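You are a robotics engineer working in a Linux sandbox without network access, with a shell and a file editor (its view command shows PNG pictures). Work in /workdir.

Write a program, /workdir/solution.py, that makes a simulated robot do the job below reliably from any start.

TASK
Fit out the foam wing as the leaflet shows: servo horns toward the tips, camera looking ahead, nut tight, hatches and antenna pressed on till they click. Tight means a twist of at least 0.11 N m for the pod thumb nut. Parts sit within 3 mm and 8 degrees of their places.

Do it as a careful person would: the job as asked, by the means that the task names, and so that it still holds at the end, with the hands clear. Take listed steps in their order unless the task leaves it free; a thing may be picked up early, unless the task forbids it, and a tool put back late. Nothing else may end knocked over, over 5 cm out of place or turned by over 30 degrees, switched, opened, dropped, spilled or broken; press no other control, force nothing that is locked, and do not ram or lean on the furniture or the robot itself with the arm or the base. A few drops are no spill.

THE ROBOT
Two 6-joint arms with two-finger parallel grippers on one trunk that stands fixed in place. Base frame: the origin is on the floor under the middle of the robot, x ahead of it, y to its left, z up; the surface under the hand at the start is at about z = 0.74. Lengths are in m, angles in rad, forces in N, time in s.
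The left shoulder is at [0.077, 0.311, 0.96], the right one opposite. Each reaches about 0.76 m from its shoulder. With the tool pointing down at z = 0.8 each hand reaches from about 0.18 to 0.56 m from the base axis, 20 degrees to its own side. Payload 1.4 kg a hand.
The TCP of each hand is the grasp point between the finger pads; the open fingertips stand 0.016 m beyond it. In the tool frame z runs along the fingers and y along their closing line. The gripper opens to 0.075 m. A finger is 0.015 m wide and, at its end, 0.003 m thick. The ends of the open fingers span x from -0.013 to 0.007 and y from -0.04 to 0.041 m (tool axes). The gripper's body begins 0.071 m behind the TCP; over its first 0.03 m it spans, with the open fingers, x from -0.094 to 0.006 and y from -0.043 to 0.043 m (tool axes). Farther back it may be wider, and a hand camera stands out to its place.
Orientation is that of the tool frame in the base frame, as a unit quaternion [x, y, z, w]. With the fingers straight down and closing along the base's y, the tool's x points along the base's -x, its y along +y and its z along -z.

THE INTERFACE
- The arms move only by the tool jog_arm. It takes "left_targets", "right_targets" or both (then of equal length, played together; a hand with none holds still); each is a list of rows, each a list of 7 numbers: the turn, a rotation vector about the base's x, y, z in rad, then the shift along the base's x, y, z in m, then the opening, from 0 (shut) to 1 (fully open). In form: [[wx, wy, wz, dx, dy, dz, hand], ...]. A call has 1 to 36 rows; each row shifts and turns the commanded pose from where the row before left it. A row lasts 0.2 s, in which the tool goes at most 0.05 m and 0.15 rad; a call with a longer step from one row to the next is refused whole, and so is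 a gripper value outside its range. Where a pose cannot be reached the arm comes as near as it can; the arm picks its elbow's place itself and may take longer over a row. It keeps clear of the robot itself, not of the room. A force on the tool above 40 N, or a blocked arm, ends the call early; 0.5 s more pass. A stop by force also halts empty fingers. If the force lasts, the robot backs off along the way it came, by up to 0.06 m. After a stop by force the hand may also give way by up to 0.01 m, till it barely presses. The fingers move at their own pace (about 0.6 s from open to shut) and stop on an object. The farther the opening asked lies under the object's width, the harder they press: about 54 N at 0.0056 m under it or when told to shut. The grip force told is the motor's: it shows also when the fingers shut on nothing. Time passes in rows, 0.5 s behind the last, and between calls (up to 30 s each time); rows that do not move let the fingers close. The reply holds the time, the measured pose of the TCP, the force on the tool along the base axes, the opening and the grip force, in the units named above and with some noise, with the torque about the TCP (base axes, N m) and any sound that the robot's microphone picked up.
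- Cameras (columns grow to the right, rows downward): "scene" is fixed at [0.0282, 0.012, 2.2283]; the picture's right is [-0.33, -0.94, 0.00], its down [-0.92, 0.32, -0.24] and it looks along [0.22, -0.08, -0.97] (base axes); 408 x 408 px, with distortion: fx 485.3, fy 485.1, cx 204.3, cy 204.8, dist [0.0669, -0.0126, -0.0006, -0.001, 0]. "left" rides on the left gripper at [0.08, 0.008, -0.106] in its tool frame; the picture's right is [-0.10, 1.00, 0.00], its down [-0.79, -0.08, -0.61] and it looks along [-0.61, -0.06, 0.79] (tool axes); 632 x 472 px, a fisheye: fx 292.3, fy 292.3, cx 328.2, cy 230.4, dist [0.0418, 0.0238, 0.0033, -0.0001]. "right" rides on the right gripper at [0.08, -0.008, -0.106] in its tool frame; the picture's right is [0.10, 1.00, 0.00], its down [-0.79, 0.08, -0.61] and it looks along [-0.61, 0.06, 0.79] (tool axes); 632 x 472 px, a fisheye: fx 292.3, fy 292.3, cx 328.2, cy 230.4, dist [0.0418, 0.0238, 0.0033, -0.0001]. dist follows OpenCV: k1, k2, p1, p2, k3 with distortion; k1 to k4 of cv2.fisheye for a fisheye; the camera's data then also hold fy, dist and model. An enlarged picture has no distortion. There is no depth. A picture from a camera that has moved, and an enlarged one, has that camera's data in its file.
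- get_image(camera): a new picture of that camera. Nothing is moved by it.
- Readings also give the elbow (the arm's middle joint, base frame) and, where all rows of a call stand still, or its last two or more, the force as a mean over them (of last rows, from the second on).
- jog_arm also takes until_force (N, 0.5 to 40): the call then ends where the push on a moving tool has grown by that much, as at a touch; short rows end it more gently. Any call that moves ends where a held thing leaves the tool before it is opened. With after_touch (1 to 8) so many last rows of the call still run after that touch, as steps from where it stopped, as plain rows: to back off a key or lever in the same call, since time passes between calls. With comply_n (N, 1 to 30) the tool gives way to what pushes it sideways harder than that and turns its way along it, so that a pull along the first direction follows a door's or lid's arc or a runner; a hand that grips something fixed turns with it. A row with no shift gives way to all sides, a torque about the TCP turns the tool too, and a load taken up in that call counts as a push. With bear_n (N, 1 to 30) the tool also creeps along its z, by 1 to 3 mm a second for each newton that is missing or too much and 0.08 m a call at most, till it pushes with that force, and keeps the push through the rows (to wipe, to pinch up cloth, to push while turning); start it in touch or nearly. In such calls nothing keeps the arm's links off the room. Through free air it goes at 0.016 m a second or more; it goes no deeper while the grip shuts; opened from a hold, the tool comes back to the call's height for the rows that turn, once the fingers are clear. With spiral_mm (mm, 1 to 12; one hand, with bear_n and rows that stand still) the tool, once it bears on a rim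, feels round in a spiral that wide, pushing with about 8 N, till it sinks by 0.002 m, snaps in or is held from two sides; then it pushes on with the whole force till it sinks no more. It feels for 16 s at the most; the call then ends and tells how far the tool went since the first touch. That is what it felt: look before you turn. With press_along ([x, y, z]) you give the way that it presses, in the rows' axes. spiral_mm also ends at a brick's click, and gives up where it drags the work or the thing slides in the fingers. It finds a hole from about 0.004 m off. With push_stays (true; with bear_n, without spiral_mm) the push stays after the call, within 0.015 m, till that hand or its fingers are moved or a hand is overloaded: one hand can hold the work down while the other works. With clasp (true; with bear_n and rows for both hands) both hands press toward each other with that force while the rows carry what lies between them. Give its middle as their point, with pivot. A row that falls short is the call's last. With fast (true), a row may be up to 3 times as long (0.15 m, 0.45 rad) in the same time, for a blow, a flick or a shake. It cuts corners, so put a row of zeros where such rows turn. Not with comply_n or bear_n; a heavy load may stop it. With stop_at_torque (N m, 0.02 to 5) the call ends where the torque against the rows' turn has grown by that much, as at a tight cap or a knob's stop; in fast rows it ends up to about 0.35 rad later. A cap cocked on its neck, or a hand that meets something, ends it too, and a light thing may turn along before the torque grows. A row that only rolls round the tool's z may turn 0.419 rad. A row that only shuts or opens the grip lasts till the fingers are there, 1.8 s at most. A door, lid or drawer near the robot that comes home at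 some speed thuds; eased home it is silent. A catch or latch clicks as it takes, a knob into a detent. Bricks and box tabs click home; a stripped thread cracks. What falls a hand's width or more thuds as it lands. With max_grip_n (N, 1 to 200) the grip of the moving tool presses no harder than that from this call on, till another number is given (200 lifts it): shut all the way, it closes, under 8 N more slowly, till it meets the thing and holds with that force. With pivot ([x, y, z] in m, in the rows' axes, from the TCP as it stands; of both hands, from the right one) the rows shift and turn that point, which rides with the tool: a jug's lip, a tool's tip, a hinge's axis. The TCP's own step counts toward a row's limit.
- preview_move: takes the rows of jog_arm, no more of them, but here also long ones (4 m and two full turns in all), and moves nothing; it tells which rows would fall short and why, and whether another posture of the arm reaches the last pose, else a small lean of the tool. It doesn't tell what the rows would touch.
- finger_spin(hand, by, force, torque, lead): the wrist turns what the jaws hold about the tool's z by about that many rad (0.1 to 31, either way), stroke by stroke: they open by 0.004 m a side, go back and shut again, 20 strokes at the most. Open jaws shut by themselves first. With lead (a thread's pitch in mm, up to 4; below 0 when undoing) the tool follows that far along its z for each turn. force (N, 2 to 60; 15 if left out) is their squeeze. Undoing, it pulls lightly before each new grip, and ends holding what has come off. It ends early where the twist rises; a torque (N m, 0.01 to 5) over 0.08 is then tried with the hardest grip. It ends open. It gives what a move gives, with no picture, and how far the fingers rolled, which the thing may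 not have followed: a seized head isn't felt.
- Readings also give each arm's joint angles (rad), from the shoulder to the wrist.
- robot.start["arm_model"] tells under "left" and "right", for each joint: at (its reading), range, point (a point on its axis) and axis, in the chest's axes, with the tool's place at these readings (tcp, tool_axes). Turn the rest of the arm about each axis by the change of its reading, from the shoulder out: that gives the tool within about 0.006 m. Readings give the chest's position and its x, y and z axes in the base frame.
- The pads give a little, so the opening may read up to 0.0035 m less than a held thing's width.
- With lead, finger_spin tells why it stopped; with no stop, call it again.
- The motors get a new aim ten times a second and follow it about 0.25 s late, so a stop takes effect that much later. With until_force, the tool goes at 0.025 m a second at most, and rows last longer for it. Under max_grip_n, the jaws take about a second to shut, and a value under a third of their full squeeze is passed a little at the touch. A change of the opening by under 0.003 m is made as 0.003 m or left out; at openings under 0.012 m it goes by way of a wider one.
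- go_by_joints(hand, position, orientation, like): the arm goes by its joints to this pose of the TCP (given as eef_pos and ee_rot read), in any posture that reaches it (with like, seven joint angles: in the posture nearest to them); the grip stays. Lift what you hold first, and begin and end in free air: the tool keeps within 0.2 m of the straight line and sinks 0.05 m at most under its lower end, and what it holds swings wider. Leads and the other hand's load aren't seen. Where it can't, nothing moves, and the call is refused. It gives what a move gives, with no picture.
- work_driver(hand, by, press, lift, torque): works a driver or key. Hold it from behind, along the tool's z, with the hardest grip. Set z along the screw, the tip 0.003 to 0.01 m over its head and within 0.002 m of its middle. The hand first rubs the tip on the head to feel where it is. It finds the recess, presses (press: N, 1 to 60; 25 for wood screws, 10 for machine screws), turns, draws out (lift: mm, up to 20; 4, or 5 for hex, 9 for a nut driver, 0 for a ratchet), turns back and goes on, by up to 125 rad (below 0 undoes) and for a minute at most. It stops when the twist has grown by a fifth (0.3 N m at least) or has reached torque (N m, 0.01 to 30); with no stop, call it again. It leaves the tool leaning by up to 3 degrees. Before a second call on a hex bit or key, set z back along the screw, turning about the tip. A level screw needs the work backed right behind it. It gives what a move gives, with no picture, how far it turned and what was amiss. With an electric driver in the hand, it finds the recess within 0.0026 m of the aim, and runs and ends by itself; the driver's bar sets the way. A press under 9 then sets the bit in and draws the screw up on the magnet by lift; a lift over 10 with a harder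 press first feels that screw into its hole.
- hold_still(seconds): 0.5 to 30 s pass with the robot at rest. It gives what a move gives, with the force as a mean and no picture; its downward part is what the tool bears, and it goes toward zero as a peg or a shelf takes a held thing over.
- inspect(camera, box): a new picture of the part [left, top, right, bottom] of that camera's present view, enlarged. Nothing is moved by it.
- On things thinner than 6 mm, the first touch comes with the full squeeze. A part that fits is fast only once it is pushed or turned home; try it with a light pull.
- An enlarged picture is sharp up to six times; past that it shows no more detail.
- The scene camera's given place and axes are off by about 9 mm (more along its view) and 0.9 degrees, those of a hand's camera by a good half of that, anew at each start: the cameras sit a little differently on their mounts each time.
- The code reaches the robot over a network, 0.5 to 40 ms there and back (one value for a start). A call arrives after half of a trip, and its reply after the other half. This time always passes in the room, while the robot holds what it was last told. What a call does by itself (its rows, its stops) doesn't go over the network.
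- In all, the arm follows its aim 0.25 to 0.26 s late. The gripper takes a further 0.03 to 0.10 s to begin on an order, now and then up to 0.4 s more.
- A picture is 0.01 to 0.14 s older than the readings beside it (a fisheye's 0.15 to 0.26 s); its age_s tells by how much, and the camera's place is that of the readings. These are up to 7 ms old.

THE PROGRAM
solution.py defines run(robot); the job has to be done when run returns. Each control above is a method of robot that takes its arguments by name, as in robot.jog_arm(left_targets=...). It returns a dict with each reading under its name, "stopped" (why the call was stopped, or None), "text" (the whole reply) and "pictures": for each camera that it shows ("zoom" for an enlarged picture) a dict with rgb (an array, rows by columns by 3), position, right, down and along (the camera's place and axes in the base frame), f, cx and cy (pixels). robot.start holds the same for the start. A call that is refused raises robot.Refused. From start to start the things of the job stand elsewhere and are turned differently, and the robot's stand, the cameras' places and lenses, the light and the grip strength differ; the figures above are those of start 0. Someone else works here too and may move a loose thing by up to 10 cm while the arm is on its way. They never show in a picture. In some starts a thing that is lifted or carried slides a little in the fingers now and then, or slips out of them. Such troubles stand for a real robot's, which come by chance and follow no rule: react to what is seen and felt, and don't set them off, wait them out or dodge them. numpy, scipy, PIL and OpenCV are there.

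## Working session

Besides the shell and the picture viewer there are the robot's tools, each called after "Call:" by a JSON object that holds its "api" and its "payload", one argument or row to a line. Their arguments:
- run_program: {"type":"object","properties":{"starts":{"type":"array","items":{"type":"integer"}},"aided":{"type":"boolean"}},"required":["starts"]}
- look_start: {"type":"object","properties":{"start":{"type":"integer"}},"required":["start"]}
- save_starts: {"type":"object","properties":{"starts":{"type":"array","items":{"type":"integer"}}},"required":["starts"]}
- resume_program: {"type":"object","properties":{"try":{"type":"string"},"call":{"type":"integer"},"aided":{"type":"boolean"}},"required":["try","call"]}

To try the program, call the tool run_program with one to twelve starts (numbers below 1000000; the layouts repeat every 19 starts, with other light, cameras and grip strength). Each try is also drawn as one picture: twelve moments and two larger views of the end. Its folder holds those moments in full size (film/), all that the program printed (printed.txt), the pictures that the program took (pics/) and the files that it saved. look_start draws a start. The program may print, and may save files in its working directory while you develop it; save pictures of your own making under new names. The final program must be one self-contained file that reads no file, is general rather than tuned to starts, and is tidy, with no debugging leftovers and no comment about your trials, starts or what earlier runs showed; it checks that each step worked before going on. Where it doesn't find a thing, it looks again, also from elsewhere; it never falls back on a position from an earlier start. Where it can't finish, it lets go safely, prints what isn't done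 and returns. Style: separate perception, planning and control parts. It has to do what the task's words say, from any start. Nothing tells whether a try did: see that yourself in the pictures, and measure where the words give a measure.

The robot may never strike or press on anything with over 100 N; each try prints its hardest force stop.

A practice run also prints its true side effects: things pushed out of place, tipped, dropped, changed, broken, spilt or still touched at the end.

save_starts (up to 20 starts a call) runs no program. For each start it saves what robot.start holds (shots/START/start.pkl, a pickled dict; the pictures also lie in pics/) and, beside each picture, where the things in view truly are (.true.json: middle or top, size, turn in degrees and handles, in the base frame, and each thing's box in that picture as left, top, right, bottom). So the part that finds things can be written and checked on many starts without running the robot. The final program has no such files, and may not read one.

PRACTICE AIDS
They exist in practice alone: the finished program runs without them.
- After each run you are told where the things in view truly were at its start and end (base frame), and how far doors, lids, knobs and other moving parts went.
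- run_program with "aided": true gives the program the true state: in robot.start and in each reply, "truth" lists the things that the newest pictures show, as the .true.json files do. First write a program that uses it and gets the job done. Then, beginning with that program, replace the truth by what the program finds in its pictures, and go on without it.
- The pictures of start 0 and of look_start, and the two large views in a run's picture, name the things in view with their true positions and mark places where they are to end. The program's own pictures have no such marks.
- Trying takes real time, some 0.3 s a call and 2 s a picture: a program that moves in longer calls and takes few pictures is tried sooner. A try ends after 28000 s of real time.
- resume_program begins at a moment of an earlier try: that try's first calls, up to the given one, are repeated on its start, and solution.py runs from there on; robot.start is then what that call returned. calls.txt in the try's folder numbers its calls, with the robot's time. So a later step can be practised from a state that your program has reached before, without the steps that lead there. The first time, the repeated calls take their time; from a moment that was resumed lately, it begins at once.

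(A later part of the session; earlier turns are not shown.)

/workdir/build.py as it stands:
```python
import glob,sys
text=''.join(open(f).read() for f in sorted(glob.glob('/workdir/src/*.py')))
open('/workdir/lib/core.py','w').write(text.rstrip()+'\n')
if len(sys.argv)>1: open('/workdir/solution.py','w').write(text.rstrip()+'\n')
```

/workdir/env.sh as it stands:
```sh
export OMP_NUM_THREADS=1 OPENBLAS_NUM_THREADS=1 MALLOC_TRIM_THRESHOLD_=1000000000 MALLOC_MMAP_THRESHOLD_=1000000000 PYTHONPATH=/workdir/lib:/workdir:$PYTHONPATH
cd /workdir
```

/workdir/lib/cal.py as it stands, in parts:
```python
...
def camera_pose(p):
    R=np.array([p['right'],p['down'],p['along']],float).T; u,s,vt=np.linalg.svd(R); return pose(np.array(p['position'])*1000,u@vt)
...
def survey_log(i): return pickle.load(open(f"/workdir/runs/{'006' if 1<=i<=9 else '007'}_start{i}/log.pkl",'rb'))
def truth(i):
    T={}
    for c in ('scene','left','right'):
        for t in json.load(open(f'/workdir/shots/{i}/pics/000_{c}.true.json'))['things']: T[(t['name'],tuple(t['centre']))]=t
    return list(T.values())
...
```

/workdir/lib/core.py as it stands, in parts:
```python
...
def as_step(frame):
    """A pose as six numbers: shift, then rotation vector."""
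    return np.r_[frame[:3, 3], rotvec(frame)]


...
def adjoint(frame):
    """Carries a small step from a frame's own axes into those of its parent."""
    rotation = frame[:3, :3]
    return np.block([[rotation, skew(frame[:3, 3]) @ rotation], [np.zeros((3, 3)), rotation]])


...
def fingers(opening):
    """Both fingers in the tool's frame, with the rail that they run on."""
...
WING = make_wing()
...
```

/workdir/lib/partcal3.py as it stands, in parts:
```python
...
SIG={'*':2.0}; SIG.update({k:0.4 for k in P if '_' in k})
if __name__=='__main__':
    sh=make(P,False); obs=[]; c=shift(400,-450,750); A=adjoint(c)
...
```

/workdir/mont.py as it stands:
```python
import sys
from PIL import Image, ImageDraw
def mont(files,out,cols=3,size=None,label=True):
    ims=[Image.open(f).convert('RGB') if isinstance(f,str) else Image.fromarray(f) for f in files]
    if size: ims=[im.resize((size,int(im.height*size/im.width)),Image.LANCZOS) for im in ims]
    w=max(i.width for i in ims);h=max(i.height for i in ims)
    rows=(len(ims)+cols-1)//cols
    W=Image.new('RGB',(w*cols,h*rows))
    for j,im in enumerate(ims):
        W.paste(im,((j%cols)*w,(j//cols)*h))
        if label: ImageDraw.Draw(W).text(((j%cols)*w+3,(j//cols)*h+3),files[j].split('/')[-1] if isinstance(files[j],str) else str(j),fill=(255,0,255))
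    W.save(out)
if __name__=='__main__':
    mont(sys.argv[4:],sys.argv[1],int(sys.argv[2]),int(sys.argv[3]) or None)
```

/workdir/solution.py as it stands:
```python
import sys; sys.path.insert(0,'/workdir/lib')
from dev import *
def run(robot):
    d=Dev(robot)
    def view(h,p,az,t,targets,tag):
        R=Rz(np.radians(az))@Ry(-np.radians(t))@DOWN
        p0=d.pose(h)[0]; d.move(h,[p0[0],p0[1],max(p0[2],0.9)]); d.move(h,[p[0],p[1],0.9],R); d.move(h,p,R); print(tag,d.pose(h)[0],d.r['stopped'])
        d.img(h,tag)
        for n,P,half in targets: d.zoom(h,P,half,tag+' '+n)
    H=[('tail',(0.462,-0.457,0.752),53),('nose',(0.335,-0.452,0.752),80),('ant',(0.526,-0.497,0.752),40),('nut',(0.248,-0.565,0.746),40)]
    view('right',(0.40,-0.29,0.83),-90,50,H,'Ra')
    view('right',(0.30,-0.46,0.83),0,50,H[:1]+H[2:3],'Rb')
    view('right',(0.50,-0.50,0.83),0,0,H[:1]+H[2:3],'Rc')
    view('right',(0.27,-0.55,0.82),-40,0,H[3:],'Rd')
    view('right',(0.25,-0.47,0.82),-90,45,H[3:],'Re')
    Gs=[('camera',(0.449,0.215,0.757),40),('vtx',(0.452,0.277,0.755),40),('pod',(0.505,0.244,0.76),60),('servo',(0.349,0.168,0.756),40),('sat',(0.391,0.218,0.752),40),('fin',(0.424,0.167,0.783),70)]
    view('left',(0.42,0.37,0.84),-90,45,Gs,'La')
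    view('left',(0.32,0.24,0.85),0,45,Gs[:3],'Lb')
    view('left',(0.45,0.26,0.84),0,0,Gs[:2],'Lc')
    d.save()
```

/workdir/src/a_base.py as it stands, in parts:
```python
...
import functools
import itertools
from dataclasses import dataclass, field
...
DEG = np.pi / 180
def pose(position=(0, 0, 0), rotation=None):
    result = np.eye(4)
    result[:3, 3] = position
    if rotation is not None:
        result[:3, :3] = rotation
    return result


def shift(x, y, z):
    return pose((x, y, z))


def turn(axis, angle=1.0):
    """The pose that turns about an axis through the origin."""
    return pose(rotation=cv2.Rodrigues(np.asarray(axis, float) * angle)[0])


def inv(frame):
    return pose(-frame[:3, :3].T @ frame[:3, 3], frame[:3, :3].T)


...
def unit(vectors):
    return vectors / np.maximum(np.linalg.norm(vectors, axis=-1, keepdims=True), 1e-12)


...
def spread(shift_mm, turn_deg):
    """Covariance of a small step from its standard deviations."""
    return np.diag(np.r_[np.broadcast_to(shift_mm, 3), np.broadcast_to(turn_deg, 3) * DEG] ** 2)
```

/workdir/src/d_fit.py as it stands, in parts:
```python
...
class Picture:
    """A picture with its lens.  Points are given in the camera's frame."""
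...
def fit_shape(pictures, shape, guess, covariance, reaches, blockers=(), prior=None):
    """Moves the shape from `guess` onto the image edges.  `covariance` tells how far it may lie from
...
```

```bash
cd /workdir; source env.sh; cat > src/g_arm.py <<'E'
# ======================================================================================
# Planning: what an arm can reach
# ======================================================================================

DOWNWARD = pose(rotation=np.diag([-1.0, 1, -1]))


class Kinematics:
    """An arm with a turning base, three pitch joints in one plane, a side tilt and a roll."""

    def __init__(self, model, chest):
        moving = [0, 1, 3, 4, 5, 6]
        points = (np.array(model["point"])[moving] + chest) * 1000
        axes, at = np.array(model["axis"])[moving], np.array(model["at"])[moving]
        tcp = (np.array(model["tcp"]) + chest) * 1000
        self.base = np.r_[points[0, :2], points[1, 2]]
        self.shoulder = np.linalg.norm(points[1] - self.base)
        upper, fore = points[2] - points[1], points[3] - points[2]
        self.upper, self.fore = np.linalg.norm(upper), np.linalg.norm(fore)
        self.wrist = np.linalg.norm(np.cross(points[4] - points[3], axes[4]))
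        self.hand = np.linalg.norm(np.cross(tcp - points[4], axes[4]))
        self.elbow_offset = at[2] - np.arccos(unit(upper) @ unit(fore))
        self.limits = np.array(model["range"])[moving]
        self.limits[0] = (-2.4, 2.4)

    def solve(self, tool):
        """The joint angles for a pose, the joints' screws, and the least margin to a limit in rad."""
        centre = tool[:3, 3] - self.hand * tool[:3, 2] - self.base
        yaw = math.atan2(centre[1], centre[0])
        out, side = np.array([math.cos(yaw), math.sin(yaw), 0]), np.array([-math.sin(yaw), math.cos(yaw), 0])
        ahead, aside, up = tool[:3, 2] @ out, tool[:3, 2] @ side, tool[2, 2]
        pitch = math.atan2(ahead, up) % (2 * np.pi)
        link, tilt_axis = math.sin(pitch) * out + math.cos(pitch) * Z, math.cos(pitch) * out - math.sin(pitch) * Z
        wrist = centre - self.wrist * link - self.shoulder * out
        distance = np.linalg.norm(wrist)
        cosine = (distance ** 2 - self.upper ** 2 - self.fore ** 2) / (2 * self.upper * self.fore)
        bend = math.acos(min(max(cosine, -1), 1))
        lift = math.atan2(wrist @ out, wrist[2]) - math.atan2(self.fore * math.sin(bend),
                                                              self.upper + self.fore * math.cos(bend))
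        roll = math.atan2(tool[:3, 1] @ tilt_axis, tool[:3, 0] @ tilt_axis)
        angles = np.array([yaw, lift, bend + self.elbow_offset, pitch - lift - bend - self.elbow_offset,
                           np.pi / 2 + math.asin(min(max(aside, -1), 1)), roll])
        margin = min((angles - self.limits[:, 0]).min(), (self.limits[:, 1] - angles).min(),
                     (self.upper + self.fore - distance) / 60)
        shoulder = self.base + self.shoulder * out
        elbow = shoulder + self.upper * (math.sin(lift) * out + math.cos(lift) * Z)
        points = np.array([self.base, shoulder, elbow, shoulder + wrist, self.base + centre, self.base + centre])
        return Posture(angles, points, np.array([Z, side, side, side, tilt_axis, tool[:3, 2]]), margin)


@dataclass
class Posture:
    angles: np.ndarray
    points: np.ndarray      # a point on each joint's axis
    axes: np.ndarray
    margin: float

    def screws(self):
        """One column for each joint: the small step in the base frame that a turn of it makes."""
        return np.vstack([np.cross(self.points, self.axes).T, self.axes.T])


E
sed -i 's/^import itertools/import itertools\nimport math/' src/a_base.py; python3 build.py
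cat > t1.py <<'E'
from cal import *
_,NOM,M=pickle.load(open('fingercal.pkl','rb')); out=[]
for i in range(19):
    r=pickle.load(open(f'shots/{i}/start.pkl','rb')); l=survey_log(i); w=[t for t in truth(i) if t['name']=='foam wing'][0]
    W=shift(w['centre'][0]*1000,w['centre'][1]*1000,740)@turn(Z,(w['yaw']+90)*DEG)
    for k,h in enumerate(('left','right')):
        K=Kinematics(r['arm_model'][h],np.array(r['chest position'])); tool=M[2*i+k][1]; corr=np.eye(4)
        if i==0: print({a:b for a,b in vars(K).items() if a!='limits'})
        for e in l:
            if e['hand']!=h or 'box' in e or e['tag'][-1] in '01' and 'survey' in e['tag']: continue
            T=camera_pose(e['pic'])@NOM[h]; pics=[Picture(e['pic'])]; B=[(fingers(75),tool,1)]
            if i==0 and e['tag'][-1] in '35': print(K.solve(T).angles,e['r'][h+'_joint angles'])
            best=None
            for g in (inv(corr@T@inv(tool))@W,inv(T@inv(tool))@W):
                f=fit_shape(pics,WING,g,spread(12,4),[16,10,6,3,1.5],B)
                if best is None or f.support>best.support: best=f
                if f.support>0.7: break
            if best.support>0.65:
                true=W@inv(best.frame)@tool; corr=true@inv(T); out.append(dict(i=i,h=h,T=T,true=true,P=K.solve(T),tag=e['tag'],W=W,tool=tool,info=best.information,fit=best.frame))
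print(len(out)); pickle.dump(out,open('kin0.pkl','wb'))
E
time python3 t1.py
```

```text
{'base': array([ 59.9, 300. , 960. ]), 'shoulder': np.float64(19.981241202688086), 'upper': np.float64(263.9993560598205), 'fore': np.float64(252.30451838998047), 'wrist': np.float64(73.98790494833669), 'hand': np.float64(167.95276108279657), 'elbow_offset': np.float64(0.24027187427798324)}
[-0.84  0.46  1.61  1.06  1.58  0.48] [0.794, 0.614, 0.0, 1.374, 1.143, 1.58, 0.431]
[-0.61  0.46  1.65  1.13  1.48  0.68] [0.541, 0.6, 0.0, 1.466, 1.178, 1.491, 0.614]
{'base': array([  59.9, -300. ,  960. ]), 'shoulder': np.float64(20.000249998437525), 'upper': np.float64(263.9438576667395), 'fore': np.float64(252.31799380939918), 'wrist': np.float64(74.02712992244591), 'hand': np.float64(167.57834187995212), 'elbow_offset': np.float64(0.24023998388087908)}
[0.08 0.11 2.29 0.74 1.56 0.15] [0.105, 0.265, 0.0, 2.103, 0.771, 1.58, -0.124]
[ 0.49  0.46  1.58  0.96  1.52 -0.4 ] [0.45, 0.62, 0.0, 1.312, 1.065, 1.62, 0.36]
361
real	2m41.525s
user	2m35.397s
sys	0m2.775s
```

```bash
cd /workdir; source env.sh; python3 - <<'E'
s=open('src/g_arm.py').read()
s=s.replace('''        self.hand = np.linalg.norm(np.cross(tcp - points[4], axes[4]))
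''','''        centre = points[5] + (points[4] - points[5]) @ axes[5] * axes[5]
        self.centre = np.array(model["tool_axes"]) @ (centre - tcp)      # where tilt and roll axes meet
''').replace("centre = tool[:3, 3] - self.hand * tool[:3, 2] - self.base","centre = tool[:3, 3] + tool[:3, :3] @ self.centre - self.base")
open('src/g_arm.py','w').write(s)
E
python3 build.py; cat > t2.py <<'E'
from cal import *
D=pickle.load(open('kin0.pkl','rb')); K={}
r=pickle.load(open('shots/0/start.pkl','rb'))
for h in ('left','right'): K[h]=Kinematics(r['arm_model'][h],np.array(r['chest position'])); print(K[h].centre)
l=survey_log(0)
for d in D:
    d['P']=K[d['h']].solve(d['T'])
    if d['i']==0 and d['tag'][-1] in '35': print(d['P'].angles,[e for e in l if e['tag']==d['tag']][0]['r'][d['h']+'_joint angles'])
    A=adjoint(inv(shift(*d['T'][:3,3])))   # world axes, at the TCP
    d['J']=A@d['P'].screws(); d['e']=A@as_step(d['true']@inv(d['T'])); d['e'][:3]=d['true'][:3,3]-d['T'][:3,3]
    d['dq']=np.linalg.solve(d['J'],d['e'])
pickle.dump(D,open('kin1.pkl','wb'))
for i,h in ((0,'right'),(1,'left'),(10,'left')):
    for d in D:
        if d['i']==i and d['h']==h: print(d['P'].angles,d['e']*[1,1,1,57.3,57.3,57.3],d['dq']*57.3)
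    print()
E
python3 t2.py
```

```text
[ -44.05    0.04 -166.34]
[ -44.     -0.02 -166.31]
[-0.79  0.62  1.37  1.14  1.58  0.43] [0.794, 0.614, 0.0, 1.374, 1.143, 1.58, 0.431]
[-0.54  0.6   1.47  1.18  1.49  0.61] [0.541, 0.6, 0.0, 1.466, 1.178, 1.491, 0.614]
[0.1  0.27 2.1  0.77 1.56 0.13] [0.105, 0.265, 0.0, 2.103, 0.771, 1.58, -0.124]
[ 0.45  0.62  1.32  1.06  1.52 -0.36] [0.45, 0.62, 0.0, 1.312, 1.065, 1.62, 0.36]
[ 0.33  0.24  1.68  1.23  1.58 -0.33] [ 0.12  2.56 -0.19  1.46  0.3  -6.34] [-1.14 -0.36  0.56 -0.45 -1.5   5.19]
[ 0.11  0.63  1.39  1.12  1.56 -0.62] [ 4.01  1.08  1.09  1.84  0.11 -6.21] [-1.17  0.26 -0.52  0.22 -1.84  5.05]
[ 0.17  0.23  1.82  1.1   1.58 -1.36] [ 6.45 -2.14  1.83  1.78  0.38 -6.42] [-1.7   0.26 -0.42  0.21 -1.85  4.71]
[0.31 0.12 2.25 0.9  1.36 1.06] [-5.45 -2.63 -3.66  1.53 -1.52 -6.55] [-1.82 -0.69  1.03 -1.27 -1.58  4.68]
[0.1  0.27 2.1  0.77 1.56 0.13] [-1.13  2.35 -0.52  1.93 -0.4  -6.26] [-1.46 -0.52  0.65 -0.69 -1.87  4.8 ]
[0.13 0.48 1.51 1.15 1.57 1.18] [-4.14 -3.67 -1.32  2.   -0.05 -6.28] [-1.56 -0.35  0.49 -0.47 -1.98  4.71]
[ 0.45  0.62  1.32  1.06  1.52 -0.36] [ 0.41 -1.88 -1.62  1.98  0.9  -6.04] [-1.34 -0.23  0.8  -0.38 -1.48  4.98]
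[ 0.45  0.51  1.58  1.06  1.56 -0.6 ] [ 1.74 -0.7  -1.02  1.15  0.53 -6.38] [-1.35 -0.22  0.7  -0.48 -1.3   5.02]
[ 0.62  0.87  1.03  1.23  1.57 -0.65] [ 2.93 -3.03 -2.49  0.74  0.94 -6.4 ] [-1.36 -0.23  1.14 -0.6  -1.11  5.05]
[ 0.41  1.04  0.81  1.53  1.57 -0.02] [ 1.24 -0.23 -1.85  0.12 -0.03 -6.68] [-1.25  0.24 -0.06 -0.28 -1.37  5.26]

[-0.45  0.55  1.5   0.88  1.7   0.56] [-1.07  8.96 -5.32  1.94  3.75 -0.44] [ 0.99  3.09 -3.84  4.78  0.2   1.43]
[-0.64  0.63  1.37  1.14  1.58  1.01] [ 3.08 11.48 -3.2   2.46  3.16 -0.25] [ 1.44  3.19 -4.1   4.9  -0.09  1.69]
[-0.69  0.73  1.25  1.15  1.58  0.45] [ 5.21 13.95 -2.47  2.56  2.97 -0.16] [ 1.77  3.15 -4.2   4.96 -0.08  1.93]
[-0.75  0.8   1.13  0.98  2.03  1.09] [  3.55  14.49 -10.     3.34   3.5   -0.13] [ 1.55  3.48 -4.45  4.99  0.34  1.84]
```

```bash
cd /workdir; source env.sh; cat > lib/kinfit.py <<'E'
from cal import *
def features(P):
    a=P.angles; s2=np.sin(a[1]); s3=np.sin(a[1]+a[2]-0.24); pitch=a[1]+a[2]+a[3]; s4=np.sin(pitch); F=[]
    def one(j,v): f=np.zeros(6); f[j]=v; F.append(f)
    one(1,s2); one(1,s3); one(1,s4); one(2,s3); one(2,s4); one(3,s4); one(3,np.cos(a[5])); one(4,a[4]-np.pi/2); one(4,np.sin(a[5]))
    return np.array(F).T
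def fit(D,use=True,S=np.array([0.7,0.7,0.7,0.004,0.004,0.004]),extra=None):
    keys=sorted(set((d['i'],d['h']) for d in D)); starts=sorted(set(d['i'] for d in D)); feat=lambda d:features(d['P']) if extra is None else np.c_[features(d['P']),extra(d)]
    ng=feat(D[0]).shape[1]; n=ng+12*len(keys)+3*len(starts); A=[];b=[]
    prior=np.r_[np.full(ng,0.05 if use else 1e-6),np.tile([0.06]*6+[0.4,0.4,0.4,0.005,0.005,0.005],len(keys)),np.tile([0.4,0.4,0.006],len(starts))]
    for d in D:
        r=np.zeros((6,n)); k=ng+12*keys.index((d['i'],d['h'])); r[:,:ng]=d['J']@feat(d); r[:,k:k+6]=d['J']
        R=d['T'][:3,:3]; r[:3,k+6:k+9]=R; r[3:,k+9:k+12]=R
        s=ng+12*len(keys)+3*starts.index(d['i']); r[:,s:s+3]=adjoint(shift(*(d['W'][:3,3]-d['T'][:3,3])))[:,[0,1,5]]
        A.append(r/S[:,None]); b.append(d['e']/S)
    A=np.vstack(A); b=np.concatenate(b); w=np.ones(len(b))
    for _ in range(4):
        x=np.linalg.solve((A.T*w)@A+np.diag(1/prior**2),(A.T*w)@b); r=b-A@x; w=1/np.maximum(1,abs(r)/2)
    res=r.reshape(-1,6)*S; off=x[ng:ng+12*len(keys)].reshape(-1,12)
    print('rms',res.std(0)*[1,1,1,57.3,57.3,57.3],'mad',1.48*np.median(abs(res),0)*[1,1,1,57.3,57.3,57.3]); print('global deg',x[:ng]*57.3); print('offset mean',off.mean(0)[:6]*57.3,'sd',off.std(0)*np.r_[[57.3]*6,1,1,1,[57.3]*3])
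    return res,off,x
if __name__=='__main__':
    D=pickle.load(open('kin1.pkl','rb')); fit(D,False); res,off,x=fit(D); print(off[:10,:6]*57.3)
E
python3 lib/kinfit.py
```

```text
rms [1.14 1.39 1.11 0.21 0.19 0.12] mad [0.97 1.29 1.04 0.19 0.16 0.12]
global deg [ 0.  0.  0. -0.  0.  0.  0.  0.  0.]
offset mean [ 0.07  0.32 -0.07 -0.13  0.04  0.95] sd [0.79 1.05 1.36 1.86 1.32 2.35 0.46 0.33 0.23 0.17 0.18 0.12]
rms [1.08 1.22 1.01 0.19 0.18 0.12] mad [0.94 1.17 0.89 0.19 0.16 0.12]
global deg [ 0.38  0.06  0.05 -0.31  0.41  0.57  0.13  0.54  0.4 ]
offset mean [ 0.07  0.06  0.21 -0.07  0.02  0.94] sd [0.79 1.01 1.3  1.81 1.32 2.34 0.4  0.31 0.22 0.16 0.19 0.12]
[[-0.43  0.02  0.1  -0.64 -1.96 -2.98]
 [-1.58 -0.31  0.69 -0.27 -1.83  5.19]
 [ 1.39  2.88 -3.78  4.56 -0.32  2.36]
 [-0.85  0.08  0.16  0.38 -0.78  1.02]
 [ 0.11  0.31 -0.23  0.2  -0.27  0.2 ]
 [ 0.07 -0.05 -0.    0.22  0.37  0.46]
 [ 0.58  0.09  0.32  0.64  0.01 -1.89]
 [ 0.31 -0.42  0.57 -0.32  0.8   1.55]
 [-0.6  -1.62  2.25 -3.29  0.55  3.1 ]
 [ 0.38 -0.86  1.13 -1.25  1.38  0.24]]
```

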